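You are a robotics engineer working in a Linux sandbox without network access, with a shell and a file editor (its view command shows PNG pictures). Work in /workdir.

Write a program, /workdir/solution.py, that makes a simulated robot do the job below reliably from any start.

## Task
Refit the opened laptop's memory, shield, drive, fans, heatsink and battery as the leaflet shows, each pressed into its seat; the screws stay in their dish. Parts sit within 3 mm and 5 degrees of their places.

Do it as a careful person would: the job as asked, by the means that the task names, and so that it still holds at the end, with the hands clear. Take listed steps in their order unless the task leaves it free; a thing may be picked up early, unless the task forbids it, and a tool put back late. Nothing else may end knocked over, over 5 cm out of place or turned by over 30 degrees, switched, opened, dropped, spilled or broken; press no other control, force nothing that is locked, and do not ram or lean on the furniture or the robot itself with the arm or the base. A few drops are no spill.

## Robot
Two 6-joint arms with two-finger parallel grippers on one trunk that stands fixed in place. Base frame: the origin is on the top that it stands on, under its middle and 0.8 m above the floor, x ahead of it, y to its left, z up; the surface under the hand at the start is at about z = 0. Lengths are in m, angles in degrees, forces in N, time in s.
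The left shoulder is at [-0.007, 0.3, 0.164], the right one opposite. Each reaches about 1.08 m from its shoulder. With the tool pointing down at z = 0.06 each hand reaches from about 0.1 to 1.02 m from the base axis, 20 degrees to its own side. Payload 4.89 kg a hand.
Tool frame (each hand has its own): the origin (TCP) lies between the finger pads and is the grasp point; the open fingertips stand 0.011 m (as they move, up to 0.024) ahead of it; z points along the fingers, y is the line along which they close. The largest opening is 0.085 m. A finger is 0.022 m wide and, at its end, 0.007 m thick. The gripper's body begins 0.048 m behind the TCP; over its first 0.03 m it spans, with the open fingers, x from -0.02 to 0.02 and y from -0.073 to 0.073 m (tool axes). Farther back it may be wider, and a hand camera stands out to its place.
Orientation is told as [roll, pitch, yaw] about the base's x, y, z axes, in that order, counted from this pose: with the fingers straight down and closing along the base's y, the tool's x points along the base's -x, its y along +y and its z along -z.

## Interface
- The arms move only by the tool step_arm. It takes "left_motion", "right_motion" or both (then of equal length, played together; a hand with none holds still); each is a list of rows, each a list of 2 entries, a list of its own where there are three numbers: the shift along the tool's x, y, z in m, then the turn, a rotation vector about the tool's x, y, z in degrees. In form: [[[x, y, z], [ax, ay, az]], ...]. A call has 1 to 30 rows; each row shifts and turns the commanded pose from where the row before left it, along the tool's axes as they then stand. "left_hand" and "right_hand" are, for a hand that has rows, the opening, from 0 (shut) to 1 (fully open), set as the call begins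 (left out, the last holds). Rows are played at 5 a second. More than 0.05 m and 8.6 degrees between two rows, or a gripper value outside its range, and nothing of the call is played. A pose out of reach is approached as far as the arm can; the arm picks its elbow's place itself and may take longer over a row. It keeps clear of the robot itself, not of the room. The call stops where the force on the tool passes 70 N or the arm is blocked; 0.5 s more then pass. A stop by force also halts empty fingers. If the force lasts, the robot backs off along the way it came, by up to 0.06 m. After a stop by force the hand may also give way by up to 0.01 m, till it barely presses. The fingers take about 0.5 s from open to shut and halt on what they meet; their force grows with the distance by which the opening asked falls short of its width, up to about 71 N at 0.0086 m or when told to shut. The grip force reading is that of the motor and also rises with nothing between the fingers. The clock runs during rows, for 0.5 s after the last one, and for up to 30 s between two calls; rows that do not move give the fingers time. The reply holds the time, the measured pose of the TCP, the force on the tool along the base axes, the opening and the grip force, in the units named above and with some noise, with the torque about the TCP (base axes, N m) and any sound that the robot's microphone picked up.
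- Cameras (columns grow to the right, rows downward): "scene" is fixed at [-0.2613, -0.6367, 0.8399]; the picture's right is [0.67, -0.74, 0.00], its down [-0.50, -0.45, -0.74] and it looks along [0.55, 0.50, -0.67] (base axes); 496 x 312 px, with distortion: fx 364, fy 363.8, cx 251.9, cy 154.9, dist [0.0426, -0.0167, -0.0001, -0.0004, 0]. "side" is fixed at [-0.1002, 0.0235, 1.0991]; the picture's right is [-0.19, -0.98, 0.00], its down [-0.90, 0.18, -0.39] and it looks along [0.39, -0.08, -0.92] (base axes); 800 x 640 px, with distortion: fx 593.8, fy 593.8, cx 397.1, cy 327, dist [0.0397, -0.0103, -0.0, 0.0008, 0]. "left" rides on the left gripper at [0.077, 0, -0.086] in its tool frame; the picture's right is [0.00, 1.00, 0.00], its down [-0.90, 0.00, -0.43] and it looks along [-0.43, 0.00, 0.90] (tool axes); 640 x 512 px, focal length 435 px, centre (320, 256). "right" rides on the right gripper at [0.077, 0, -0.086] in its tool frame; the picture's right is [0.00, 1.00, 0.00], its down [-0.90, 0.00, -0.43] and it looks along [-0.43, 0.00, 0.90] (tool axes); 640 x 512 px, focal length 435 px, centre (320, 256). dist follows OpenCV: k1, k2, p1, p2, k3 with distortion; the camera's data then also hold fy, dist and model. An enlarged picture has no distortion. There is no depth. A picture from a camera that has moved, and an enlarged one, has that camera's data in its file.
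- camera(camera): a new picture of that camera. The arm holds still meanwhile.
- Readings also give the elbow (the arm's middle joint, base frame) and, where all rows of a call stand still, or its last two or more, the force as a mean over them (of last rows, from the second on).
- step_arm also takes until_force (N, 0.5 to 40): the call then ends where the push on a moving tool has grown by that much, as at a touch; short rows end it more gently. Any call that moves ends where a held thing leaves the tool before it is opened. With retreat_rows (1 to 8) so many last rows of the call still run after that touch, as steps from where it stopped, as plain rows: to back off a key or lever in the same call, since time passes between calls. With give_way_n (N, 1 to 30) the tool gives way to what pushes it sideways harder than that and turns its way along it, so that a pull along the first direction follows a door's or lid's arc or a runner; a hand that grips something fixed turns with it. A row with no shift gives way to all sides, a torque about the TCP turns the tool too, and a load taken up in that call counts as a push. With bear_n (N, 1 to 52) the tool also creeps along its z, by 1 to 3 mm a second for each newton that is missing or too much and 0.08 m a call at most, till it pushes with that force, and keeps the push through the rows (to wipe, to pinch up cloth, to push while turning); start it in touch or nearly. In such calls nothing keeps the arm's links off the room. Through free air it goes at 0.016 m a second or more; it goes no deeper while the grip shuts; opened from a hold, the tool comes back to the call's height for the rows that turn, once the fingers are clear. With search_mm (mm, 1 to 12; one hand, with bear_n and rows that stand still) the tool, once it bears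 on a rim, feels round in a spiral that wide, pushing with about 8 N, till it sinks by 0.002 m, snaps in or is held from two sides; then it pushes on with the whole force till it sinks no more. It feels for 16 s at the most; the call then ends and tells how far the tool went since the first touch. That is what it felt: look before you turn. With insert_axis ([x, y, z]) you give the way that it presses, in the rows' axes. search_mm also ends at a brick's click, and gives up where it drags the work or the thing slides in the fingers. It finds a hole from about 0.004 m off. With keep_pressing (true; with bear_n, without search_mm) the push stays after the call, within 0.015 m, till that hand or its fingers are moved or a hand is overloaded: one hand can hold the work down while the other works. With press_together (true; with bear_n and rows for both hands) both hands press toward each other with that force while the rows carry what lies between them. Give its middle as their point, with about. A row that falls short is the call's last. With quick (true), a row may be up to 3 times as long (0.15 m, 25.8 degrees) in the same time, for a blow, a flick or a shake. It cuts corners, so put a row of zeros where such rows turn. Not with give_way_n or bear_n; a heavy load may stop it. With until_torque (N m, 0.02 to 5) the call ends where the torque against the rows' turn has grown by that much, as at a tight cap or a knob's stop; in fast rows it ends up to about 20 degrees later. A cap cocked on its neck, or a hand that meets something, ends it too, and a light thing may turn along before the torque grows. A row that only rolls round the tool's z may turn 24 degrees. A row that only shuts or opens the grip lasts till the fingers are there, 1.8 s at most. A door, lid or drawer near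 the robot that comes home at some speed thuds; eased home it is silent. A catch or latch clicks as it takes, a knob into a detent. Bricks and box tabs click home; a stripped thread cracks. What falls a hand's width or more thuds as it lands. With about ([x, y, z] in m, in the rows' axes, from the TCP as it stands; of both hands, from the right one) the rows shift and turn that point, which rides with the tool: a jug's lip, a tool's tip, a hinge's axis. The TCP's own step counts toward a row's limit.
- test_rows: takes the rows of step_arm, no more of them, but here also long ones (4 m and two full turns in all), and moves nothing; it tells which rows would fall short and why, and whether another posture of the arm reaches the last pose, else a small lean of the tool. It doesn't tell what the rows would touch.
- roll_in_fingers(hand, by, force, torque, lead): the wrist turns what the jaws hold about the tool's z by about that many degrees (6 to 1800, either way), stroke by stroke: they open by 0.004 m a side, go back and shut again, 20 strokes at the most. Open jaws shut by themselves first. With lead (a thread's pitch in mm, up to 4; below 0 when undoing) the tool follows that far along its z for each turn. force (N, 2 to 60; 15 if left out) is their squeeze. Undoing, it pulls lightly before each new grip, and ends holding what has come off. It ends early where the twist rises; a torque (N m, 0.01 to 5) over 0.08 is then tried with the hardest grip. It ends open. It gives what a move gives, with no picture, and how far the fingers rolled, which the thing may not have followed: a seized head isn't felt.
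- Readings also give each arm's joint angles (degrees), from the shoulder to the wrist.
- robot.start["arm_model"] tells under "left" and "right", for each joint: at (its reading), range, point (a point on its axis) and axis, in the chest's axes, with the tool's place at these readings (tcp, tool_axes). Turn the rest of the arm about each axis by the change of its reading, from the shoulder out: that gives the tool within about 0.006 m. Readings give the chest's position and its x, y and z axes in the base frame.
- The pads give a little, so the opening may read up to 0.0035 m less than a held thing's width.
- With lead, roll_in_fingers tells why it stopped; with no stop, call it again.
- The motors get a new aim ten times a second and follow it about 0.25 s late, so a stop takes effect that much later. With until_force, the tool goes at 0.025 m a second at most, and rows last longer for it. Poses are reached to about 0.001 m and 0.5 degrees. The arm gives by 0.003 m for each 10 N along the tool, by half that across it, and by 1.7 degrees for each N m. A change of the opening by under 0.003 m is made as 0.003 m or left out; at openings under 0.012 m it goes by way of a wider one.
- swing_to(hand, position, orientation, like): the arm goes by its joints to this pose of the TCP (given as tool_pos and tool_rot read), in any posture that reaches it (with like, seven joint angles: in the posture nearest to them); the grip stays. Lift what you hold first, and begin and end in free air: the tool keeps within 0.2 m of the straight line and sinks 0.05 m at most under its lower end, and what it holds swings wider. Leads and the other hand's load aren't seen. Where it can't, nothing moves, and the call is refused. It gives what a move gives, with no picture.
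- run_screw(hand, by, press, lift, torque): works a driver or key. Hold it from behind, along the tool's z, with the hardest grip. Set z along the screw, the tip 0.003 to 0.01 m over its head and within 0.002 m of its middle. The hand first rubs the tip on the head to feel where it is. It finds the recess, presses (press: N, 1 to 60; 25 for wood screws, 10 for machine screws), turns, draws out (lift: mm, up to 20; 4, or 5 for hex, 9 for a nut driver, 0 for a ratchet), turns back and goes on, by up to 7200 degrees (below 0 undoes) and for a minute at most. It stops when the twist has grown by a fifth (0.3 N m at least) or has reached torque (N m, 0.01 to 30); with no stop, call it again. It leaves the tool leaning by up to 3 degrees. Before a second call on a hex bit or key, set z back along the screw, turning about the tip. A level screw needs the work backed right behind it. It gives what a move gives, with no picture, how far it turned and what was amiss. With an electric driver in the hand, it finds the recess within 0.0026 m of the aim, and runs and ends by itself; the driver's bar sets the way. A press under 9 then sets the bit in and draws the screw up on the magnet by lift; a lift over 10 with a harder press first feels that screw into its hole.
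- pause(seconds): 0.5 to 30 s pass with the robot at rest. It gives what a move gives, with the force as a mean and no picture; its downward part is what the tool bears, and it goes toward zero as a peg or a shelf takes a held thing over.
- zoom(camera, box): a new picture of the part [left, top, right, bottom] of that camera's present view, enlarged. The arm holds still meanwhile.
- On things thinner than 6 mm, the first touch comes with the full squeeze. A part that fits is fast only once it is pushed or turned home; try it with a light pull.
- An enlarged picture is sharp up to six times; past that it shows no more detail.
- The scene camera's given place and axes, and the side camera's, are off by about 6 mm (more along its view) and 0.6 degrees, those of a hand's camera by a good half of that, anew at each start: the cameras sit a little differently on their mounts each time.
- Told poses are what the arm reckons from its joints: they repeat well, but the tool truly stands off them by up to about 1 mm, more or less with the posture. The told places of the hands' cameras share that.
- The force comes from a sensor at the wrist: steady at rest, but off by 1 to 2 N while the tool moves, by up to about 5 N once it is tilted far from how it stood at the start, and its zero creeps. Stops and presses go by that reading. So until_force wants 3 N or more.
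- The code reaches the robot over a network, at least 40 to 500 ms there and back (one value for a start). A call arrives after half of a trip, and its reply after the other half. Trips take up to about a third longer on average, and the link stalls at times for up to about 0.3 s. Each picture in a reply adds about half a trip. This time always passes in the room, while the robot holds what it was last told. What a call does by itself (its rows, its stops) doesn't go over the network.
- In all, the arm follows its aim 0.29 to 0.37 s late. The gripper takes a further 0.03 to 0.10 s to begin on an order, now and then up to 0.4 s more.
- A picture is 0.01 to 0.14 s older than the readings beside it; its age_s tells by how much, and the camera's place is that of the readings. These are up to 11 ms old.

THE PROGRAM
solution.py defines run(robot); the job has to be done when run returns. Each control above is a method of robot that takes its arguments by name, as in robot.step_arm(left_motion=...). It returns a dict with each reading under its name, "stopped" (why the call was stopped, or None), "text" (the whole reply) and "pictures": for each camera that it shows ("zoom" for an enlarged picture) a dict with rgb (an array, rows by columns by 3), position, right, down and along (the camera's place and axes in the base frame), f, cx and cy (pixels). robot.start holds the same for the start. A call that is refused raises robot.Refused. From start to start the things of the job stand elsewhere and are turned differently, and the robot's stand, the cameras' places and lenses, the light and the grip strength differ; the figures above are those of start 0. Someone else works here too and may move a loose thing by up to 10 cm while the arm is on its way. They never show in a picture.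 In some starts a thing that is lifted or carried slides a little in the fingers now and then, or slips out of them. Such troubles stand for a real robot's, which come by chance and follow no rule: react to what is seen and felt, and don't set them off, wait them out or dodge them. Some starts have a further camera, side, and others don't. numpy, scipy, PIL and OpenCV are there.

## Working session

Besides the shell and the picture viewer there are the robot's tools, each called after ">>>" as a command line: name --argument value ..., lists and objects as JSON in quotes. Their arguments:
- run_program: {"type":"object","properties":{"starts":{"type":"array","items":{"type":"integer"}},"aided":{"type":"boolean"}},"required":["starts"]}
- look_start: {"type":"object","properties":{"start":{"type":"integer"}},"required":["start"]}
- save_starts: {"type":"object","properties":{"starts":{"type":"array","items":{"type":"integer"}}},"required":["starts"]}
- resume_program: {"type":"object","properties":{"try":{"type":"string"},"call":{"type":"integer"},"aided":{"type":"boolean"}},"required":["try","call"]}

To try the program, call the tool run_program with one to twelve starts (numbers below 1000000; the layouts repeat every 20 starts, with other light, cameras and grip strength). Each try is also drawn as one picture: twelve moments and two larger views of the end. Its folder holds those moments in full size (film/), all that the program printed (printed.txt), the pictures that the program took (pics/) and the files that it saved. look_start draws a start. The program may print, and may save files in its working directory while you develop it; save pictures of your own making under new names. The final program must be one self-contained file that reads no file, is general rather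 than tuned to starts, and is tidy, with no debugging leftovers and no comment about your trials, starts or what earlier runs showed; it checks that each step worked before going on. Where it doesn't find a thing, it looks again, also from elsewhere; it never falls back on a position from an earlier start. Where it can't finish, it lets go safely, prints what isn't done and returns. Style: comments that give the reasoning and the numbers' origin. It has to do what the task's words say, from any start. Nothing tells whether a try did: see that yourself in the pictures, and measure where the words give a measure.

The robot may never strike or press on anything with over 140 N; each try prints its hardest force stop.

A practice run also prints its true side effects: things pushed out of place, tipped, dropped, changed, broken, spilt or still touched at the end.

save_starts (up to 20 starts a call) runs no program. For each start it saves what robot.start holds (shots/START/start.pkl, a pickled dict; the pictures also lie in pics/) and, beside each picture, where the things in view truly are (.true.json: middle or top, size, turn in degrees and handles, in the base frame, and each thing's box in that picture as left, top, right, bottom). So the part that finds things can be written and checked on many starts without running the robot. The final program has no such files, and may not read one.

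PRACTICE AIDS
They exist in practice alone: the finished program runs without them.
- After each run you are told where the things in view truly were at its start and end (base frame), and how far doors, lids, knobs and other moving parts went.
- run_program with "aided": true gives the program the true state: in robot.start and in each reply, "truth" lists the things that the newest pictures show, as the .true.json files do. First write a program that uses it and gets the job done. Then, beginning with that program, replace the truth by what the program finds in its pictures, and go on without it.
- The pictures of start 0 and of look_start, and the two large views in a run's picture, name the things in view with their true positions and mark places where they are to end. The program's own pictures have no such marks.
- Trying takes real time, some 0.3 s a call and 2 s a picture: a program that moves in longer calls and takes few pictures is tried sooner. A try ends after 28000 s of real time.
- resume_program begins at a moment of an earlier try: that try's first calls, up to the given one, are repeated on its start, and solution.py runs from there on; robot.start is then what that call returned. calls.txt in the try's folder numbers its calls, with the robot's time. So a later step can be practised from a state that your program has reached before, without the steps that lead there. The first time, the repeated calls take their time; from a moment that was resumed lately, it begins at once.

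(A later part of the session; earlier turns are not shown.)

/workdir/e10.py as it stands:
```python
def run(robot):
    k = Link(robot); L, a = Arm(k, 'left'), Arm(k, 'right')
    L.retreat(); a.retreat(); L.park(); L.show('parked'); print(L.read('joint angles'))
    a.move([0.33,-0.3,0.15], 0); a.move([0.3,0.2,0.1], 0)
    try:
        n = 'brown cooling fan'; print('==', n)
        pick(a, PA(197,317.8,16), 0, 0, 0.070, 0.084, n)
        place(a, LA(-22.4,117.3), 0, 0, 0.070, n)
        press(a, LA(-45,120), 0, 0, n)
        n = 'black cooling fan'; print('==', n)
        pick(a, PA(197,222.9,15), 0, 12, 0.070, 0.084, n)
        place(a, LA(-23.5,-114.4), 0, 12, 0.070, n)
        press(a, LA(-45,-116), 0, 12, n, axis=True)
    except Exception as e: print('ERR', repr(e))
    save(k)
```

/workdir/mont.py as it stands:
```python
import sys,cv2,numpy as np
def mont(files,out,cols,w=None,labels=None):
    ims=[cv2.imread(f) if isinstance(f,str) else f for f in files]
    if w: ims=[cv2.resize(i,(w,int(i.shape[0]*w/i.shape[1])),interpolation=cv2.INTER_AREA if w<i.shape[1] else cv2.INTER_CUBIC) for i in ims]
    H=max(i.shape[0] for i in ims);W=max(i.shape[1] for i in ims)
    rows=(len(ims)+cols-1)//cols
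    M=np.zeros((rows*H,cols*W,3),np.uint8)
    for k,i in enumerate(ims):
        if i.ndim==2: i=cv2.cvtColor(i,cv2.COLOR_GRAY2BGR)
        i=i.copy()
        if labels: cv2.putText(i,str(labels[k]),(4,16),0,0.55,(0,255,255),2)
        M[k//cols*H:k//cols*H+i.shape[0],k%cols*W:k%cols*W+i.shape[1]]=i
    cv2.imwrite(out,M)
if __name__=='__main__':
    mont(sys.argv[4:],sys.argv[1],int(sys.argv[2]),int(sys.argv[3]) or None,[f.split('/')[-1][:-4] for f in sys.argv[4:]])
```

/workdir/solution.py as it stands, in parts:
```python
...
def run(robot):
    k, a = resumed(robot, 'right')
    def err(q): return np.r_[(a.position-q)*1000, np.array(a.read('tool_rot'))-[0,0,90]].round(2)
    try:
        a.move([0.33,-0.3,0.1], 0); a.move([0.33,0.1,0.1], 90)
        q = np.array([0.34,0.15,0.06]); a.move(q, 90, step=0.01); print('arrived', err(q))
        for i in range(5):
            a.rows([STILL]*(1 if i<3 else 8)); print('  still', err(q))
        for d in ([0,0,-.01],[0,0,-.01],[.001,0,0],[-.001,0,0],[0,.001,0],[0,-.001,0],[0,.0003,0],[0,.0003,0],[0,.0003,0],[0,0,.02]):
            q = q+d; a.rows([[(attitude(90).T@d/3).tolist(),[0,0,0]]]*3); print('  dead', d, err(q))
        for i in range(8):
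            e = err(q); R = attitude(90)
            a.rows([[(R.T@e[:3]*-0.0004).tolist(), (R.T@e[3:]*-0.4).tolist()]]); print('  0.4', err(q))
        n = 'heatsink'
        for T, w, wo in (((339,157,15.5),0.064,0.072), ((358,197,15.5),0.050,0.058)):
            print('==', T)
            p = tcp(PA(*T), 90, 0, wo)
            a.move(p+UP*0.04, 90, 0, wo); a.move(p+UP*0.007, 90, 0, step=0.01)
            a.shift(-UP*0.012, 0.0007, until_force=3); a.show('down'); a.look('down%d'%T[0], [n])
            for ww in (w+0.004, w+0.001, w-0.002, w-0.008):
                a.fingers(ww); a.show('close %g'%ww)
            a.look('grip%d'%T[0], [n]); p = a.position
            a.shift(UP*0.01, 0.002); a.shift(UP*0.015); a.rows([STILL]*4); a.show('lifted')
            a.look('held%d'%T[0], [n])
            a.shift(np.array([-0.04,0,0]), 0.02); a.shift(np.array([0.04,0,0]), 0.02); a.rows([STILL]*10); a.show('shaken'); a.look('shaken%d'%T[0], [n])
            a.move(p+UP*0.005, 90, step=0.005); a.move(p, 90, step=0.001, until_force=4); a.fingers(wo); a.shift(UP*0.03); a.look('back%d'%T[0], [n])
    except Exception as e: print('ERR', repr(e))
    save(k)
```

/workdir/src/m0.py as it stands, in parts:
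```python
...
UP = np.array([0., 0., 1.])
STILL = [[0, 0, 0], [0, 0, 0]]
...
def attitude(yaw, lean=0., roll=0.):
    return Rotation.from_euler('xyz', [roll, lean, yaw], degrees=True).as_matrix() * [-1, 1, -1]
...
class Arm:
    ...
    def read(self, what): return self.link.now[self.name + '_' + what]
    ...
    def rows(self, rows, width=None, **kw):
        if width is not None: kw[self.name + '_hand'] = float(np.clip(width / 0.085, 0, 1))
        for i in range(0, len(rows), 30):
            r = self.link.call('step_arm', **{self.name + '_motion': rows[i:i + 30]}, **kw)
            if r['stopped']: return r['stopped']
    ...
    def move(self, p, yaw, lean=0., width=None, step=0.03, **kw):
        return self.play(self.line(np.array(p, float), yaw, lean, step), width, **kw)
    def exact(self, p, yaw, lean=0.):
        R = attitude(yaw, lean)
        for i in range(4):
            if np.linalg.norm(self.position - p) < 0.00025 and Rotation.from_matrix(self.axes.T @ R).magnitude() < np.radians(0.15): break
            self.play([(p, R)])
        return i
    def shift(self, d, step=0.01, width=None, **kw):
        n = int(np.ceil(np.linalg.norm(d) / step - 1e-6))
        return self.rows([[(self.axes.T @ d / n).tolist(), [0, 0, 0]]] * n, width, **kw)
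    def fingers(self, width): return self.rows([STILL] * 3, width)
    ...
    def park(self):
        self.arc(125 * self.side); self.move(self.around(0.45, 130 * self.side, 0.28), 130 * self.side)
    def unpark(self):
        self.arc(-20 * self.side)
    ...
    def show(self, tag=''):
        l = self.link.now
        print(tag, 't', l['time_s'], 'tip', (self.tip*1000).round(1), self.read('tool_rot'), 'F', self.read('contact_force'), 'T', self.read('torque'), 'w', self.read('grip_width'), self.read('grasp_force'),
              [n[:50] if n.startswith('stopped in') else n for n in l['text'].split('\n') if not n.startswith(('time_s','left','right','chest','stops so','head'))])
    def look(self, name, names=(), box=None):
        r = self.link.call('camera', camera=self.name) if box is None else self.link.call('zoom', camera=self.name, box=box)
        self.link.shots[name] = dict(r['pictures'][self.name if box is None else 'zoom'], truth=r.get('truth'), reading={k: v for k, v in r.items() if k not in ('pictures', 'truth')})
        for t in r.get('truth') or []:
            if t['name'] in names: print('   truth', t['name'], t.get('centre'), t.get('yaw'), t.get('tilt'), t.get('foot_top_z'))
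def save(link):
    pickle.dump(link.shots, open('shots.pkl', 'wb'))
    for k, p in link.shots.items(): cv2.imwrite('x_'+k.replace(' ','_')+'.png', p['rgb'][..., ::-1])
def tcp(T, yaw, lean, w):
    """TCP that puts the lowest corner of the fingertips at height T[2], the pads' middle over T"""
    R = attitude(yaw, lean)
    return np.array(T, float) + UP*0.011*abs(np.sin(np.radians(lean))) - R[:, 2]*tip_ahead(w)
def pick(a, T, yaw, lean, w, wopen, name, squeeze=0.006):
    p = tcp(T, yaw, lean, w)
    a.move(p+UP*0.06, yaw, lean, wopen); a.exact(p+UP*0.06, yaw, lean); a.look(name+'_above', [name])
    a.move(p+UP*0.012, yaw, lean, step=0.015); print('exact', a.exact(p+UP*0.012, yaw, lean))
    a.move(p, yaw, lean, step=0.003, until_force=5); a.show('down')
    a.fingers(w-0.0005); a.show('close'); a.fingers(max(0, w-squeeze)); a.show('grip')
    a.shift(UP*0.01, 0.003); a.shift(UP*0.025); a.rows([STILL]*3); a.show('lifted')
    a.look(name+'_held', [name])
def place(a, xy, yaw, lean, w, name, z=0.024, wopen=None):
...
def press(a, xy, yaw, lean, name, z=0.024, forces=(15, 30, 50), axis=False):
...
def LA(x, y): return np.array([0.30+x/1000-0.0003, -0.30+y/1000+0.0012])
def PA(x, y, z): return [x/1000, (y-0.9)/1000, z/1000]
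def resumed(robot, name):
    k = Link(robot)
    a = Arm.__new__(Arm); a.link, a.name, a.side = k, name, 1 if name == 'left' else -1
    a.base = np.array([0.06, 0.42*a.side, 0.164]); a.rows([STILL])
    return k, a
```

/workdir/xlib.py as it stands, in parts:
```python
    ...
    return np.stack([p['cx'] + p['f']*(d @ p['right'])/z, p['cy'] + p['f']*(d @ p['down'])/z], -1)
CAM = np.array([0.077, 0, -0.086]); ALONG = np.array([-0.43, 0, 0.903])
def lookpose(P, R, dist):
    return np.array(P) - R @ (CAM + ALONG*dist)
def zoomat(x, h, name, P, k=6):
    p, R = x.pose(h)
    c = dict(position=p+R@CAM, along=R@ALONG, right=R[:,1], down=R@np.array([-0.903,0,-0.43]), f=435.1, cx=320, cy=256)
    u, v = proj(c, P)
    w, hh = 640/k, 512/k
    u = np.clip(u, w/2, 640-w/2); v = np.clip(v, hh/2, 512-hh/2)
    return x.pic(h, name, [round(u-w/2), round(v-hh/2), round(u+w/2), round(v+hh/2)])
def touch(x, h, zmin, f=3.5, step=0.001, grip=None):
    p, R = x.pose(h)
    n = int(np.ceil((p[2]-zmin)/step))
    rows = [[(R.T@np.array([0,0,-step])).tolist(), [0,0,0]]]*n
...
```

>>> resume_program --try "runs/019_start4" --call 94 --aided true

```text
start 4: the program ran to its end; ended at 245 s after 71 calls; force stops 0; side effects: none; picture: runs/021_start4/film.png
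truly, at the start (base frame, m): memory module middle [0.235, 0.12, 0.016], turned -90.0 degrees; memory shield middle [0.17, 0.12, 0.013], turned -90.0 degrees; teal ssd middle [0.203, 0.025, 0.016], turned 0.0 degrees; brown cooling fan middle [0.191, 0.317, 0.018], turned -90.0 degrees; black cooling fan middle [0.195, 0.227, 0.018], turned -90.0 degrees; heatsink middle [0.342, 0.181, 0.016], turned -90.0 degrees; laptop battery middle [0.474, -0.43, 0.005], turned -90.0 degrees; keyboard ribbon cable middle [0.338, -0.314, 0.009], turned to -0.0 degrees (shut 0.0, open 50.0); sensor ribbon cable middle [0.327, -0.35, 0.01], turned to -0.0 degrees (shut 0.0, open 50.0); backlight ribbon cable middle [0.326, -0.339, 0.01], turned to -0.0 degrees (shut 0.0, open 50.0); usb board ribbon cable middle [0.331, -0.38, 0.009], turned to -0.0 degrees (shut 0.0, open 50.0); red antenna lead middle [0.362, -0.503, 0.045], turned to 150.0 degrees (shut 0.0, open 150.0); touchpad ribbon cable middle [0.338, -0.276, 0.009], turned to -0.0 degrees (shut 0.0, open 50.0); keyboard connector latch middle [0.314, -0.314, 0.012], turned to -0.0 degrees (shut 0.0, open 90.0); laptop lid middle [0.299, -0.3, 0.003], turned to -0.0 degrees (shut 0.0, open 135.0); opened laptop middle [0.298, -0.3, 0.012], turned -90.0 degrees
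truly, at the end (base frame, m): memory module middle [0.235, 0.12, 0.016], turned -90.0 degrees; memory shield middle [0.17, 0.12, 0.013], turned -90.0 degrees; teal ssd middle [0.203, 0.025, 0.016], turned 0.0 degrees; brown cooling fan middle [0.271, -0.182, 0.011], turned -91.0 degrees; black cooling fan middle [0.274, -0.408, 0.011], turned -90.0 degrees; heatsink middle [0.342, 0.181, 0.016], turned -90.0 degrees; laptop battery middle [0.474, -0.43, 0.005], turned -90.0 degrees; laptop parts rest middle [0.265, 0.175, 0.008], turned -90.0 degrees; bit magnetiser middle [0.435, -0.021, 0.01], turned -90.0 degrees; red screwdriver middle [0.33, -0.062, 0.007], turned 98.0 degrees; white antenna lead middle [0.271, -0.104, 0.005], turned to 0.0 degrees (shut 0.0, open 150.0); laptop leaflet middle [0.58, -0.044, 0.133], turned -90.0 degrees; left fan wheel middle [0.283, -0.179, 0.011], turned to 0.1 degrees (shut 0.0, open 360.0); audio board ribbon cable middle [0.324, -0.217, 0.01], turned to -0.0 degrees (shut 0.0, open 50.0)
truly, parts that move: keyboard ribbon cable turns from 0 (shut) to 50 (open) degrees: -0 at the start, -0 to -0 on the way, 0 at the end; sensor ribbon cable turns from 0 (shut) to 50 (open) degrees: -0 at the start, -0 to -0 on the way, -0 at the end; backlight ribbon cable turns from 0 (shut) to 50 (open) degrees: -0 at the start, -0 to -0 on the way, -0 at the end; usb board ribbon cable turns from 0 (shut) to 50 (open) degrees: -0 at the start, -0 to -0 on the way, -0 at the end; red antenna lead turns from 0 (shut) to 150 (open) degrees: 150 at the start, 150 to 150 on the way, 150 at the end; touchpad ribbon cable turns from 0 (shut) to 50 (open) degrees: -0 at the start, -0 to -0 on the way, -0 at the end; keyboard connector latch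 turns from 0 (shut) to 90 (open) degrees: -0 at the start, -0 to -0 on the way, -0 at the end; laptop lid turns from 0 (shut) to 135 (open) degrees: -0 at the start, -0 to -0 on the way, -0 at the end
.1]
  0.4 [ 0.  -0.6 -0.3  0.5  0.1  0.1]
  0.4 [-0.2  0.3 -0.1  0.6  0.6  0.1]
  0.4 [-0.1  0.3 -0.1  0.6  0.6  0.1]
== (339, 157, 15.5)
down t 192.4 tip [339.2 155.8  17.8] [0.2, 0.1, 90.2] F [0.7, -0.4, 0.8] T [0.02, 0.14, 0.02] w 0.072 0.5 ['stopped in row 10 (right hand): the force on the t']
   truth heatsink [0.342, 0.181, 0.016] -90.0 1 [0.01, 0.022]
close 0.068 t 193.9 tip [339.3 155.7  17.5] [0.3, 0.1, 90.2] F [1.0, -0.7, 1.8] T [0.06, 0.2, -0.01] w 0.068 0.9 []
close 0.065 t 195.3 tip [339.3 155.6  17.1] [0.6, 0.2, 90.2] F [0.5, -1.3, 3.6] T [0.06, 0.35, 0.0] w 0.0655 1.4 []
close 0.062 t 196.6 tip [339.3 155.6  16.9] [0.3, 0.3, 90.2] F [0.7, -1.1, 4.4] T [-0.02, 0.37, 0.01] w 0.0628 1.3 []
close 0.056 t 198.2 tip [338.7 155.5  16.3] [0.7, 0.4, 90.3] F [-1.2, -2.1, 7.8] T [0.05, 0.39, 0.01] w 0.0561 2.2 []
   truth heatsink [0.343, 0.181, 0.015] -90.0 1 [0.009, 0.021]
lifted t 202.8 tip [338.9 156.5  38.3] [0.3, 0.3, 90.3] F [1.3, -0.4, -0.2] T [0.07, 0.18, -0.02] w 0.0556 0.1 []
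   truth heatsink [0.343, 0.181, 0.016] -90.0 1 [0.01, 0.022]
shaken t 208.1 tip [339.4 156.   38.1] [0.2, 0.2, 90.2] F [0.9, -0.2, -0.8] T [0.03, 0.14, -0.01] w 0.0556 0.0 []
   truth heatsink [0.343, 0.181, 0.016] -90.0 1 [0.01, 0.022]
   truth heatsink [0.343, 0.181, 0.016] -90.0 1 [0.01, 0.022]
== (358, 197, 15.5)
down t 221.7 tip [358.  196.4  14.2] [0.3, -0.2, 89.8] F [0.3, 0.2, 1.8] T [-0.01, 0.08, -0.01] w 0.058 0.4 ['stopped in row 15 (right hand): the force on the t']
   truth heatsink [0.343, 0.181, 0.016] -90.0 1 [0.01, 0.022]
close 0.054 t 223.2 tip [357.9 196.6  14.3] [0.2, -0.2, 89.8] F [0.5, 0.1, 2.4] T [0.0, 0.02, -0.02] w 0.054 0.5 []
close 0.051 t 224.6 tip [358.1 196.5  13.9] [0.2, -0.1, 89.8] F [0.8, -0.5, 3.7] T [-0.05, 0.07, -0.02] w 0.0512 0.1 []
close 0.048 t 226.7 tip [358.2 196.8  14.7] [0.4, -0.1, 90.0] F [-0.5, -1.7, 5.8] T [0.03, 0.19, 0.05] w 0.0496 1.0 []
close 0.042 t 228.3 tip [357.9 197.   15.4] [0.2, 0.0, 90.0] F [-0.4, -1.2, 9.3] T [-0.1, 0.35, 0.0] w 0.042 1.6 []
   truth heatsink [0.342, 0.181, 0.015] -90.0 1 [0.008, 0.021]
lifted t 232.9 tip [358.1 196.5  35.6] [-0.1, 0.0, 90.0] F [0.7, -0.4, -0.5] T [0.04, 0.11, -0.02] w 0.0416 0.0 []
   truth heatsink [0.342, 0.181, 0.016] -90.0 1 [0.01, 0.022]
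shaken t 238.2 tip [357.8 196.5  36. ] [-0.1, 0.0, 90.0] F [0.6, -0.8, -0.4] T [0.1, 0.11, -0.01] w 0.0416 0.1 []
   truth heatsink [0.342, 0.181, 0.016] -90.0 1 [0.01, 0.022]
   truth heatsink [0.342, 0.181, 0.016] -90.0 1 [0.01, 0.022]
```

```bash
cd /workdir && cat runs/021_start4/printed.txt | cut -c1-200 | head -27; tail -1 runs/021_start4/calls.txt; cd runs/021_start4; python3 ../../mont.py ../../v/a.png 3 640 x_down339.png x_grip339.png x_held339.png x_down358.png x_grip358.png x_held358.png
```

```text
arrived [ 0.5 -0.6  0.6  0.  -0.3  0.1]
  still [ 0.5 -0.8  0.8  0.  -0.4  0.1]
  still [ 0.5 -0.8  0.8  0.  -0.4  0.1]
  still [ 0.5 -0.8  0.8  0.  -0.4  0.1]
  still [ 0.5 -0.8  0.8  0.  -0.4  0.1]
  still [ 0.5 -0.8  0.8  0.  -0.4  0.1]
  dead [0, 0, -0.01] [ 0.4 -0.8  1.2  0.  -0.4  0.1]
  dead [0, 0, -0.01] [ 0.4 -0.6  0.7  0.  -0.4  0.1]
  dead [0.001, 0, 0] [ 0.4 -0.6  0.8  0.  -0.4  0.1]
  dead [-0.001, 0, 0] [ 0.4 -0.8  0.6  0.  -0.4  0.1]
  dead [0, 0.001, 0] [ 0.5 -0.7  0.7  0.  -0.4  0.1]
  dead [0, -0.001, 0] [ 0.5  0.3  0.8  0.  -0.4  0.1]
  dead [0, 0.0003, 0] [ 0.5  0.   0.8  0.  -0.4  0.1]
  dead [0, 0.0003, 0] [ 0.5 -0.3  0.8  0.  -0.4  0.1]
  dead [0, 0.0003, 0] [ 0.5 -0.6  0.8  0.  -0.4  0.1]
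  dead [0, 0, 0.02] [ 0.6 -0.6  1.1  0.  -0.4  0.1]
  0.4 [ 0.5 -0.6  1.   0.  -0.4  0.1]
  0.4 [-0.5  0.2 -0.3  0.  -0.4  0.1]
  0.4 [-0.2  0.1 -0.3  0.5 -0.4  0.1]
  0.4 [-0.4  0.3  0.7  0.5  0.1  0.1]
  0.4 [ 0.8  0.2 -0.2  0.5  0.1  0.1]
  0.4 [ 0.  -0.6 -0.3  0.5  0.1  0.1]
  0.4 [-0.2  0.3 -0.1  0.6  0.6  0.1]
  0.4 [-0.1  0.3 -0.1  0.6  0.6  0.1]
== (339, 157, 15.5)
down t 192.4 tip [339.2 155.8  17.8] [0.2, 0.1, 90.2] F [0.7, -0.4, 0.8] T [0.02, 0.14, 0.02] w 0.072 0.5 ['stopped in row 10 (right hand): the force on the t']
   truth heatsink [0.342, 0.181, 0.016] -90.0 1 [0.01, 0.022]
165 244.7 s camera
```

View /workdir/v/a.png

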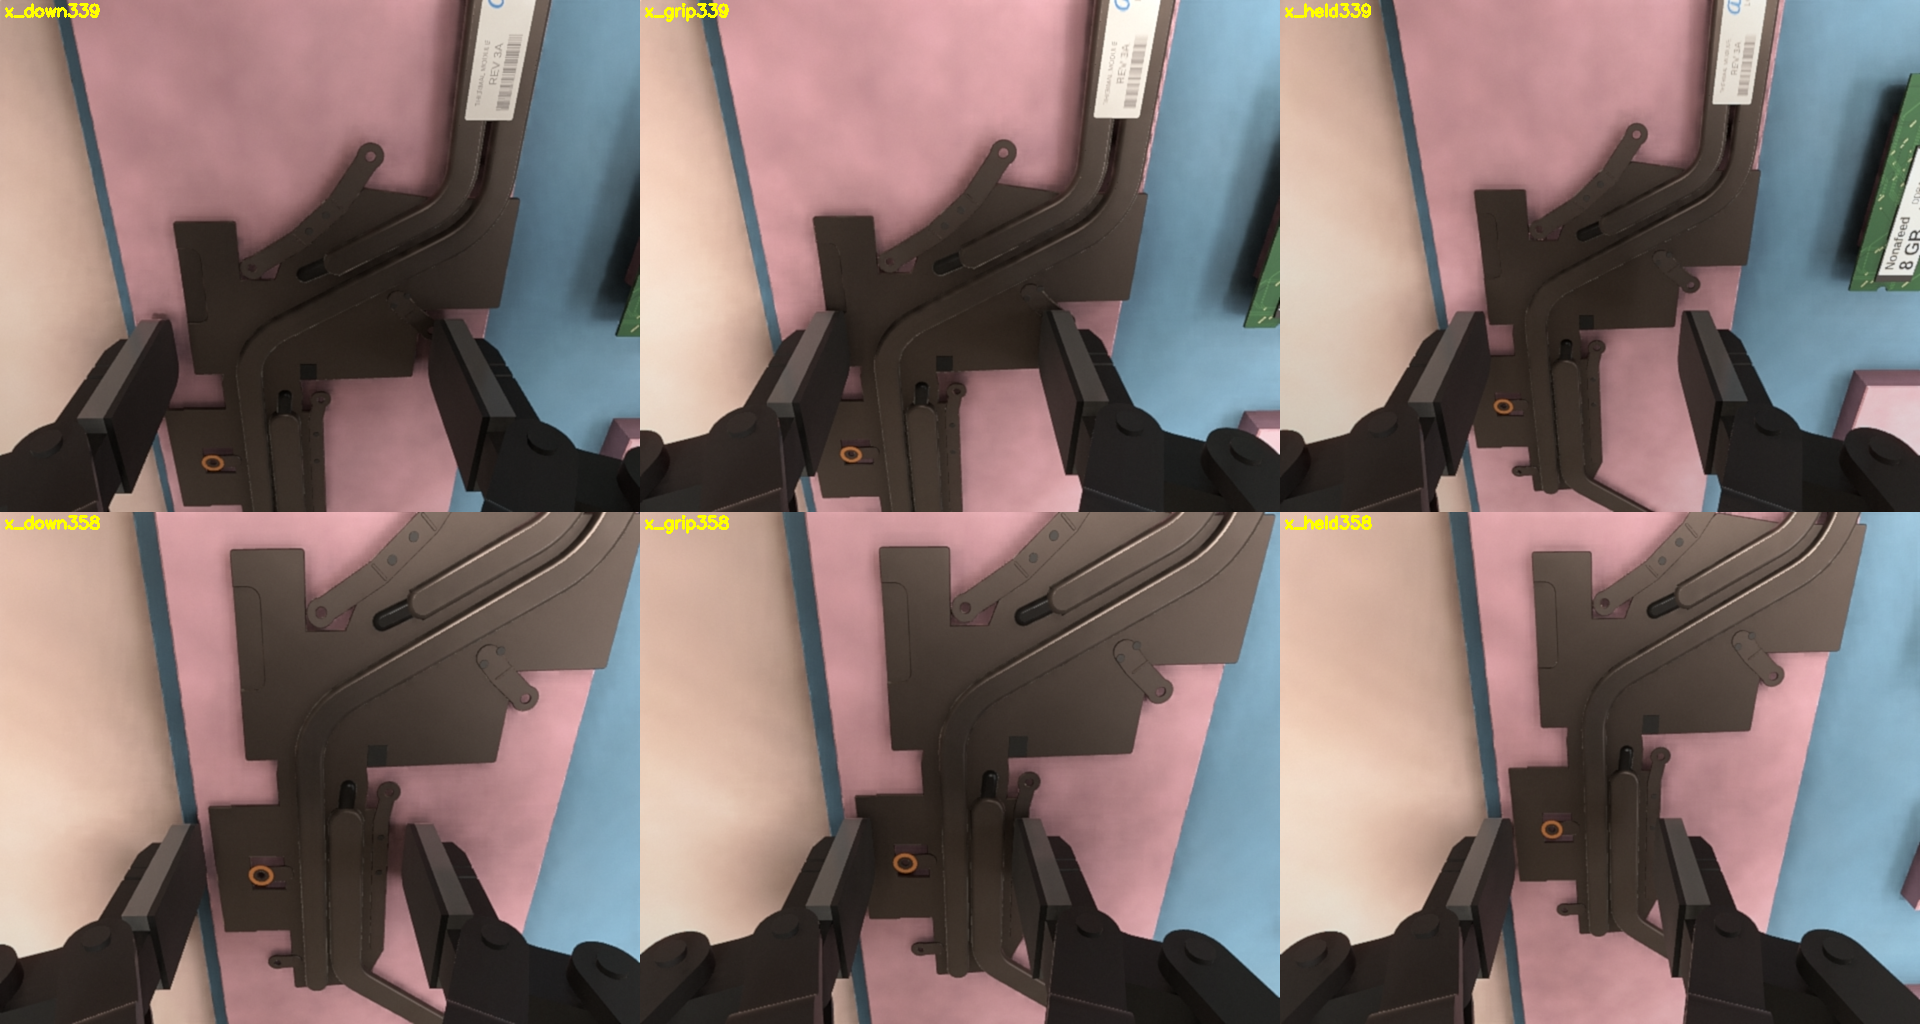

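```bash
cd /workdir && cat > e13.py <<'E'
def run(robot):
    k, a = resumed(robot, 'right')
    try:
        a.move([0.33,-0.3,0.1], 0); a.move([0.33,0.1,0.1], 30)
        p0, R0 = a.position, a.axes
        def rel(): return np.r_[R0.T@(a.position-p0)*1000, Rotation.from_matrix(R0.T@a.axes).as_rotvec(degrees=True)].round(2)
        for i in range(14):
            a.rows([[[0.0003*(1 if i<8 else -1),0,0],[0,0,0]]]); print('x', rel())
        for i in range(10):
            a.rows([[[0,0,0],[0,0,0.15*(1 if i<6 else -1)]]]); print('rz', rel())
        n = 'heatsink'
        for T, yaw, w, wo in (((299.5,92,15.5),90,0.016,0.028), ((340,19.5,15.5),0,0.032,0.046)):
            print('==', T)
            p = tcp(PA(*T), yaw, 0, wo)
            a.move(p+UP*0.05, yaw, 0, wo); a.move(p+UP*0.009, yaw, 0, step=0.01)
            a.shift(-UP*0.014, 0.001, until_force=3); a.show('down'); a.look('down%d'%T[0], [n]); a.shift(UP*0.001)
            for ww in (w+0.001, 0):
                a.fingers(ww); a.show('close %g'%ww)
            a.look('grip%d'%T[0], [n]); p = a.position
            for i in range(3):
                a.shift(UP*0.004, 0.002); a.show('up'); a.look('up%d_%d'%(i,T[0]), [n])
            a.shift(UP*0.02); a.rows([STILL]*4); a.show('lifted')
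            a.look('held%d'%T[0], [n])
            a.shift(np.array([-0.04,0,0]), 0.02); a.shift(np.array([0.04,0,0]), 0.02); a.rows([STILL]*30); a.show('shaken'); a.look('shaken%d'%T[0], [n])
            a.move(p+UP*0.005, yaw, step=0.005); a.move(p, yaw, step=0.001); a.fingers(wo); a.shift(UP*0.03); a.look('back%d'%T[0], [n])
    except Exception as e: print('ERR', repr(e))
    save(k)
E
cat src/m0.py e13.py > solution.py
```

```text
(no output)
```

>>> resume_program --try "runs/019_start4" --call 94 --aided true

```text
start 4: the program ran to its end; ended at 250 s after 79 calls; force stops 0; side effects: none; picture: runs/022_start4/film.png
truly, at the start (base frame, m): memory module middle [0.235, 0.12, 0.016], turned -90.0 degrees; memory shield middle [0.17, 0.12, 0.013], turned -90.0 degrees; teal ssd middle [0.203, 0.025, 0.016], turned 0.0 degrees; brown cooling fan middle [0.191, 0.317, 0.018], turned -90.0 degrees; black cooling fan middle [0.195, 0.227, 0.018], turned -90.0 degrees; heatsink middle [0.342, 0.181, 0.016], turned -90.0 degrees; laptop battery middle [0.474, -0.43, 0.005], turned -90.0 degrees; keyboard ribbon cable middle [0.338, -0.314, 0.009], turned to -0.0 degrees (shut 0.0, open 50.0); sensor ribbon cable middle [0.327, -0.35, 0.01], turned to -0.0 degrees (shut 0.0, open 50.0); backlight ribbon cable middle [0.326, -0.339, 0.01], turned to -0.0 degrees (shut 0.0, open 50.0); usb board ribbon cable middle [0.331, -0.38, 0.009], turned to -0.0 degrees (shut 0.0, open 50.0); red antenna lead middle [0.362, -0.503, 0.045], turned to 150.0 degrees (shut 0.0, open 150.0); touchpad ribbon cable middle [0.338, -0.276, 0.009], turned to -0.0 degrees (shut 0.0, open 50.0); keyboard connector latch middle [0.314, -0.314, 0.012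], turned to -0.0 degrees (shut 0.0, open 90.0); laptop lid middle [0.299, -0.3, 0.003], turned to -0.0 degrees (shut 0.0, open 135.0); opened laptop middle [0.298, -0.3, 0.012], turned -90.0 degrees
truly, at the end (base frame, m): memory module middle [0.235, 0.12, 0.016], turned -90.0 degrees; memory shield middle [0.17, 0.12, 0.013], turned -90.0 degrees; teal ssd middle [0.203, 0.025, 0.016], turned 0.0 degrees; brown cooling fan middle [0.271, -0.182, 0.011], turned -91.0 degrees; black cooling fan middle [0.274, -0.408, 0.011], turned -90.0 degrees; heatsink middle [0.344, 0.182, 0.016], turned -90.0 degrees; laptop battery middle [0.474, -0.43, 0.005], turned -90.0 degrees; red screwdriver middle [0.33, -0.062, 0.007], turned 98.0 degrees; bit magnetiser middle [0.435, -0.021, 0.01], turned -90.0 degrees; white antenna lead middle [0.271, -0.104, 0.005], turned to 0.0 degrees (shut 0.0, open 150.0); laptop parts rest middle [0.265, 0.175, 0.008], turned -90.0 degrees; left fan wheel middle [0.283, -0.179, 0.011], turned to 0.1 degrees (shut 0.0, open 360.0); laptop leaflet middle [0.58, -0.044, 0.133], turned -90.0 degrees; audio board ribbon cable middle [0.324, -0.217, 0.01], turned to -0.0 degrees (shut 0.0, open 50.0); touchpad ribbon cable middle [0.337, -0.276, 0.009], turned to -0.0 degrees (shut 0.0, open 50.0); laptop lid middle [0.299, -0.3, 0.003], turned to -0.0 degrees (shut 0.0, open 135.0)
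truly, parts that move: keyboard ribbon cable turns from 0 (shut) to 50 (open) degrees: -0 at the start, -0 to -0 on the way, 0 at the end; sensor ribbon cable turns from 0 (shut) to 50 (open) degrees: -0 at the start, -0 to -0 on the way, -0 at the end; backlight ribbon cable turns from 0 (shut) to 50 (open) degrees: -0 at the start, -0 to -0 on the way, -0 at the end; usb board ribbon cable turns from 0 (shut) to 50 (open) degrees: -0 at the start, -0 to -0 on the way, -0 at the end; red antenna lead turns from 0 (shut) to 150 (open) degrees: 150 at the start, 150 to 150 on the way, 150 at the end; touchpad ribbon cable turns from 0 (shut) to 50 (open) degrees: -0 at the start, -0 to -0 on the way, -0 at the end; keyboard connector latch turns from 0 (shut) to 90 (open) degrees: -0 at the start, -0 to -0 on the way, -0 at the end; laptop lid turns from 0 (shut) to 135 (open) degrees: -0 at the start, -0 to -0 on the way, -0 at the end
15, 0.02, -0.1] w 0.016 51.0 []
   truth heatsink [0.345, 0.18, 0.016] -90.0 1 [0.01, 0.022]
up t 191.4 tip [299.6  91.3  20.1] [0.0, 0.1, 89.9] F [1.1, -0.4, -0.8] T [-0.02, 0.22, -0.02] w 0.016 50.9 []
   truth heatsink [0.345, 0.181, 0.02] -91.0 1 [0.013, 0.026]
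up t 192.7 tip [299.5  91.4  24.6] [0.0, 0.1, 89.9] F [1.0, -0.6, -2.5] T [0.01, 0.2, -0.03] w 0.016 51.0 []
   truth heatsink [0.345, 0.181, 0.024] -91.0 1 [0.018, 0.031]
up t 194.1 tip [299.3  91.1  28.3] [0.0, 0.1, 89.9] F [0.6, -0.3, -1.2] T [-0.05, 0.15, 0.0] w 0.016 50.5 []
   truth heatsink [0.345, 0.181, 0.028] -91.0 1 [0.021, 0.034]
lifted t 197.0 tip [299.2  90.9  48.1] [0.0, 0.1, 89.9] F [0.3, -0.1, -1.8] T [-0.07, 0.09, -0.02] w 0.016 50.8 []
   truth heatsink [0.345, 0.18, 0.048] -91.0 1 [0.041, 0.054]
shaken t 206.2 tip [299.8  91.1  48.3] [0.0, 0.1, 89.9] F [0.4, 0.2, -0.9] T [-0.12, 0.14, -0.01] w 0.016 50.5 []
   truth heatsink [0.345, 0.181, 0.048] -91.0 1 [0.041, 0.054]
   truth heatsink [0.344, 0.18, 0.016] -90.0 1 [0.01, 0.022]
== (340, 19.5, 15.5)
down t 221.9 tip [339.5  19.4  14.4] [0.2, 0.0, -0.1] F [0.7, -0.5, 0.6] T [0.1, 0.12, -0.01] w 0.046 0.2 ['stopped in row 12 (right hand): the force on the t']
   truth heatsink [0.344, 0.18, 0.016] -90.0 1 [0.01, 0.022]
close 0.033 t 224.6 tip [339.5  19.4  14.2] [0.2, 0.0, 0.4] F [0.9, 0.8, 1.2] T [-0.04, 0.07, -0.04] w 0.0332 0.2 []
close 0 t 226.2 tip [339.6  19.6  14.1] [0.3, 0.0, 0.4] F [0.7, 0.0, 1.0] T [0.19, 0.14, -0.03] w 0.0283 51.2 []
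   truth heatsink [0.343, 0.181, 0.016] -90.0 1 [0.009, 0.022]
up t 227.5 tip [339.4  18.8  17.1] [-0.1, 0.0, 0.4] F [0.2, 0.2, -0.8] T [-0.2, 0.06, -0.01] w 0.0283 51.0 []
   truth heatsink [0.342, 0.181, 0.018] -89.0 1 [0.011, 0.025]
up t 228.9 tip [339.3  18.6  21.7] [-0.1, 0.0, 0.4] F [0.6, 0.0, -1.2] T [-0.18, 0.11, -0.01] w 0.0283 50.9 []
   truth heatsink [0.342, 0.18, 0.022] -89.0 1 [0.015, 0.029]
up t 230.3 tip [339.3  19.5  25.3] [-0.1, 0.0, 0.4] F [-0.3, -0.2, -1.1] T [-0.11, -0.02, 0.01] w 0.0283 50.7 []
   truth heatsink [0.342, 0.181, 0.026] -89.0 1 [0.019, 0.033]
lifted t 233.2 tip [339.5  19.1  45.6] [-0.1, 0.0, 0.4] F [1.5, -0.2, -1.8] T [-0.13, 0.24, -0.02] w 0.0283 50.9 []
   truth heatsink [0.342, 0.181, 0.046] -89.0 1 [0.039, 0.053]
shaken t 242.4 tip [339.4  18.7  45.5] [0.2, 0.3, 0.3] F [0.1, 0.0, -1.2] T [-0.17, 0.03, -0.02] w 0.0283 50.3 []
   truth heatsink [0.342, 0.181, 0.047] -89.0 1 [0.04, 0.054]
   truth heatsink [0.344, 0.182, 0.016] -90.0 1 [0.01, 0.022]
```

```bash
cd /workdir && cat runs/022_start4/printed.txt | cut -c1-200 | head -48; tail -1 runs/022_start4/calls.txt; cd runs/022_start4; python3 ../../mont.py ../../v/a.png 3 560 x_down299.png x_grip299.png x_shaken299.png x_down340.png x_grip340.png x_shaken340.png
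```

```text
x [-0.06 -0.5  -0.3  -0.2  -0.1  -0.  ]
x [ 0.03 -0.45 -0.3  -0.1  -0.1  -0.  ]
x [ 0.03 -0.45 -0.3  -0.2  -0.1  -0.  ]
x [ 1.13 -0.16 -0.2  -0.1  -0.1  -0.  ]
x [ 1.63 -1.02 -0.3  -0.2  -0.1  -0.  ]
x [ 1.63 -1.02 -0.3  -0.2  -0.1  -0.  ]
x [ 1.72 -0.97 -0.3  -0.2  -0.1  -0.  ]
x [ 2.41 -0.57 -0.5  -0.1  -0.1  -0.  ]
x [ 2.41 -0.57 -0.5  -0.2  -0.1  -0.  ]
x [ 1.84 -0.78 -0.3  -0.2  -0.1  -0.  ]
x [ 1.75 -0.83 -0.3  -0.2  -0.1  -0.  ]
x [ 1.84 -0.78 -0.3  -0.2  -0.1  -0.  ]
x [ 1.75 -0.83 -0.3  -0.1  -0.1  -0.  ]
x [ 0.16 -0.48 -0.3  -0.1  -0.1  -0.  ]
rz [ 0.16 -0.48 -0.3  -0.2  -0.1  -0.  ]
rz [ 0.16 -0.48 -0.3  -0.2  -0.1   0.5 ]
rz [ 0.16 -0.48 -0.3  -0.2  -0.1   0.5 ]
rz [ 0.16 -0.48 -0.2  -0.2  -0.1   0.5 ]
rz [ 0.16 -0.48 -0.3  -0.2  -0.1   0.5 ]
rz [ 0.16 -0.48 -0.2  -0.2  -0.11  1.  ]
rz [ 0.16 -0.48 -0.2  -0.2  -0.11  1.  ]
rz [ 0.16 -0.48 -0.2  -0.2  -0.1   0.5 ]
rz [ 0.16 -0.48 -0.2  -0.2  -0.1   0.5 ]
rz [ 0.16 -0.48 -0.2  -0.2  -0.1   0.5 ]
== (299.5, 92, 15.5)
down t 185.8 tip [299.7  90.8  15.8] [-0.1, -0.1, 89.9] F [-0.3, 0.0, 0.1] T [0.01, -0.03, -0.02] w 0.0279 0.2 ['stopped in row 11 (right hand): the force on the t']
   truth heatsink [0.342, 0.181, 0.016] -90.0 1 [0.01, 0.022]
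close 0.017 t 188.5 tip [299.8  90.9  16.3] [-0.1, -0.1, 89.9] F [0.4, 0.1, 0.0] T [-0.02, 0.05, -0.02] w 0.0172 0.1 []
close 0 t 190.0 tip [299.7  90.8  16.2] [0.0, -0.1, 89.9] F [-0.2, -0.1, 0.4] T [-0.15, 0.02, -0.1] w 0.016 51.0 []
   truth heatsink [0.345, 0.18, 0.016] -90.0 1 [0.01, 0.022]
up t 191.4 tip [299.6  91.3  20.1] [0.0, 0.1, 89.9] F [1.1, -0.4, -0.8] T [-0.02, 0.22, -0.02] w 0.016 50.9 []
   truth heatsink [0.345, 0.181, 0.02] -91.0 1 [0.013, 0.026]
up t 192.7 tip [299.5  91.4  24.6] [0.0, 0.1, 89.9] F [1.0, -0.6, -2.5] T [0.01, 0.2, -0.03] w 0.016 51.0 []
   truth heatsink [0.345, 0.181, 0.024] -91.0 1 [0.018, 0.031]
up t 194.1 tip [299.3  91.1  28.3] [0.0, 0.1, 89.9] F [0.6, -0.3, -1.2] T [-0.05, 0.15, 0.0] w 0.016 50.5 []
   truth heatsink [0.345, 0.181, 0.028] -91.0 1 [0.021, 0.034]
lifted t 197.0 tip [299.2  90.9  48.1] [0.0, 0.1, 89.9] F [0.3, -0.1, -1.8] T [-0.07, 0.09, -0.02] w 0.016 50.8 []
   truth heatsink [0.345, 0.18, 0.048] -91.0 1 [0.041, 0.054]
shaken t 206.2 tip [299.8  91.1  48.3] [0.0, 0.1, 89.9] F [0.4, 0.2, -0.9] T [-0.12, 0.14, -0.01] w 0.016 50.5 []
   truth heatsink [0.345, 0.181, 0.048] -91.0 1 [0.041, 0.054]
   truth heatsink [0.344, 0.18, 0.016] -90.0 1 [0.01, 0.022]
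== (340, 19.5, 15.5)
down t 221.9 tip [339.5  19.4  14.4] [0.2, 0.0, -0.1] F [0.7, -0.5, 0.6] T [0.1, 0.12, -0.01] w 0.046 0.2 ['stopped in row 12 (right hand): the force on the t']
   truth heatsink [0.344, 0.18, 0.016] -90.0 1 [0.01, 0.022]
close 0.033 t 224.6 tip [339.5  19.4  14.2] [0.2, 0.0, 0.4] F [0.9, 0.8, 1.2] T [-0.04, 0.07, -0.04] w 0.0332 0.2 []
close 0 t 226.2 tip [339.6  19.6  14.1] [0.3, 0.0, 0.4] F [0.7, 0.0, 1.0] T [0.19, 0.14, -0.03] w 0.0283 51.2 []
   truth heatsink [0.343, 0.181, 0.016] -90.0 1 [0.009, 0.022]
up t 227.5 tip [339.4  18.8  17.1] [-0.1, 0.0, 0.4] F [0.2, 0.2, -0.8] T [-0.2, 0.06, -0.01] w 0.0283 51.0 []
173 249.6 s camera
```

View /workdir/v/a.png

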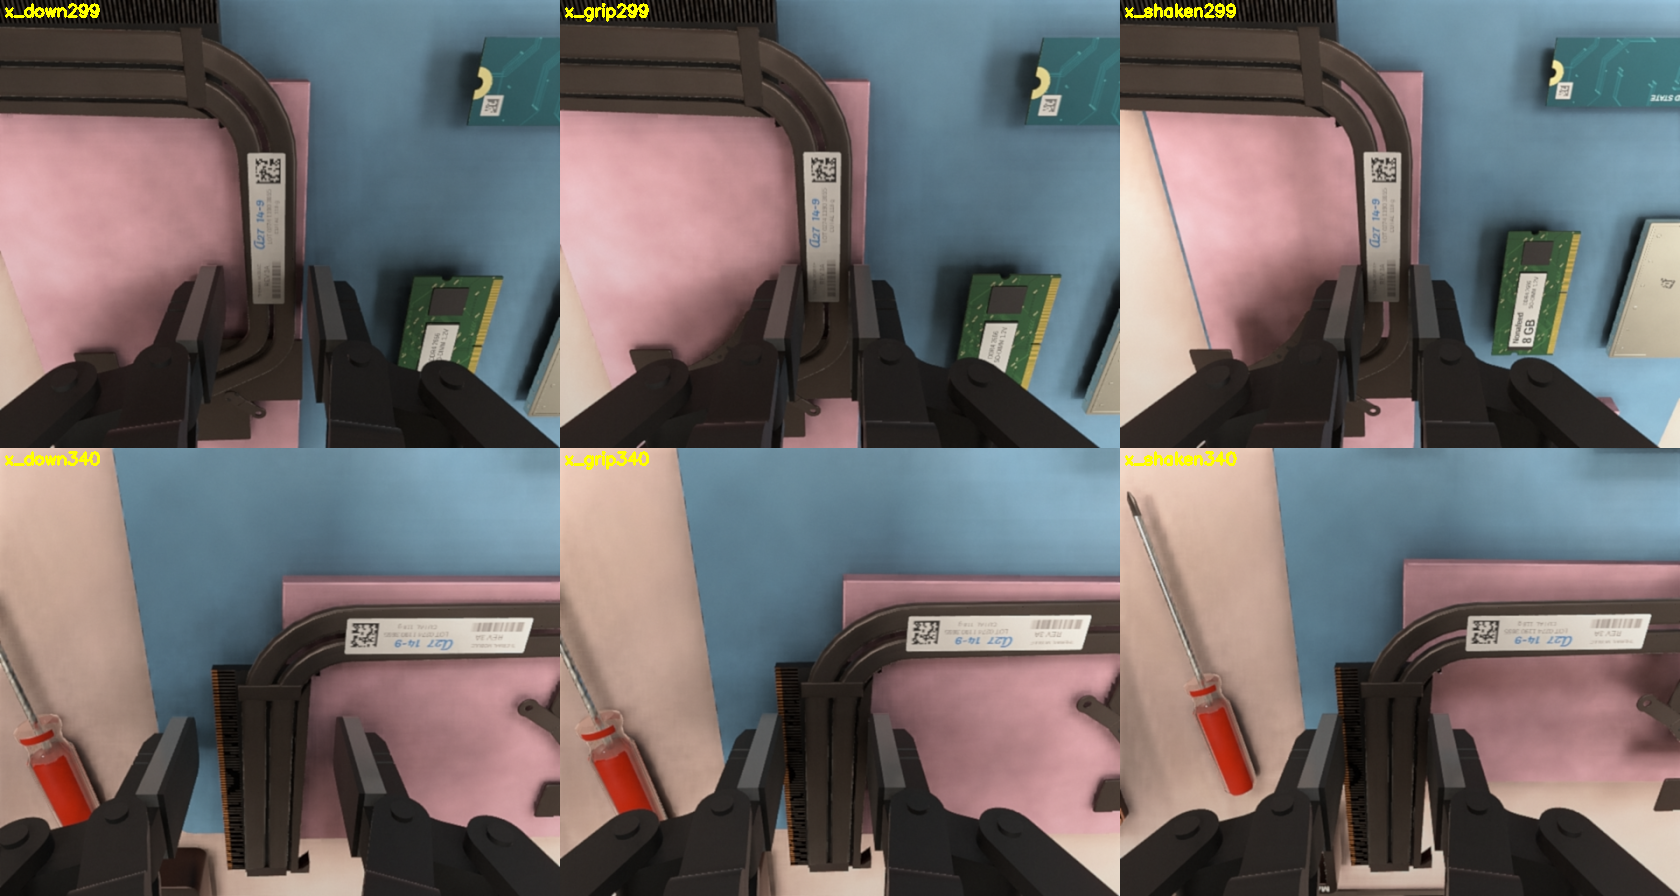

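```bash
cd /workdir && python3 - <<'E'
s=open('src/m0.py').read()
old=s[s.index("    def exact(self"):s.index("    def shift(self")]
new='''    def exact(self, p, yaw, lean=0.):
        for i in range(4):
            R = self.axes
            shift = np.round((p - self.position) / 0.00105) * 0.001
            turn = np.round(Rotation.from_matrix(attitude(yaw, lean) @ R.T).as_rotvec(degrees=True) / 0.55) * 0.5
            if not (shift.any() or turn.any()): break
            self.rows([[(R.T @ shift).tolist(), (R.T @ turn).tolist()]])
        return i
'''
s=s.replace(old,new)
s+='''
CAM = np.array([0.077, 0, -0.086]); ALONG = np.array([-0.43, 0, 0.903])
def aim(P, R, dist, v=170):
    d = ALONG + np.array([-0.903,0,-0.43])*(v-256)/435.1
    d /= np.linalg.norm(d)
    return np.array(P) - R @ (CAM + d*dist)
def tiles(a, name, k=3, rows=(0,1), cols=(0,1,2)):
    w, hh = 640/k, 512/k
    a.look(name)
    for i in rows:
        for j in cols:
            a.look('%s_%d%d'%(name,i,j), box=[round(j*w), round(i*hh), round((j+1)*w), round((i+1)*hh)])
'''
open('src/m0.py','w').write(s)
E
cat > e14.py <<'E'
def run(robot):
    k, a = resumed(robot, 'right')
    try:
        B = np.array([0.48,-0.43,0.005])
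        for n, yaw, lean, P, d in (('a',0,0,B,0.26), ('b',35,5,B+[0,0.05,0],0.22), ('c',-35,5,B-[0,0.05,0],0.22), ('d',0,-8,B,0.26), ('e',80,8,B+[0,0.06,0],0.2), ('f',-80,8,B-[0,0.06,0],0.2)):
            p = aim(P, attitude(yaw,lean), d); a.move(p, yaw, lean, 0.085); a.show(n); tiles(a, n)
        n = 'laptop battery'; print('==', n)
        pick(a, [0.487,-0.43,0.0015], 0, 0, 0.062, 0.08, n)
        a.shift(UP*0.03); a.shift(np.array([-0.11,0,0]))
        place(a, LA(74.5,-3), 0, 0, 0.062, n, z=0.026)
        for y in (-3, 100, -106): press(a, LA(74.5,y), 0, 0, n, forces=(50,))
        a.move([0.33,-0.35,0.1], 0); a.park(); a.show('parked')
        b = Arm.__new__(Arm); b.link, b.name, b.side, b.base = k, 'left', 1, np.array([0.06,0.42,0.164])
        a = b; a.unpark(); a.move([0.3,0.1,0.1], 90); a.show('unparked'); print(a.read('joint angles'))
        n = 'heatsink'; print('==', n)
        pick(a, PA(298.3,92,15.5), 90.7, 1, 0.016, 0.028, n, squeeze=0.016)
        a.shift(UP*0.015)
        place(a, LA(-81.6,-90.5), 90.7, 0, 0.016, n, z=0.026)
        for q in ((-30,25), (-50,-40), (-25,160), (-25,-162)): press(a, LA(*q), 90, 0, n, forces=(50,))
    except Exception as e: print('ERR', repr(e))
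    save(k)
E
cat src/m0.py e14.py > solution.py
```

```text
(no output)
```

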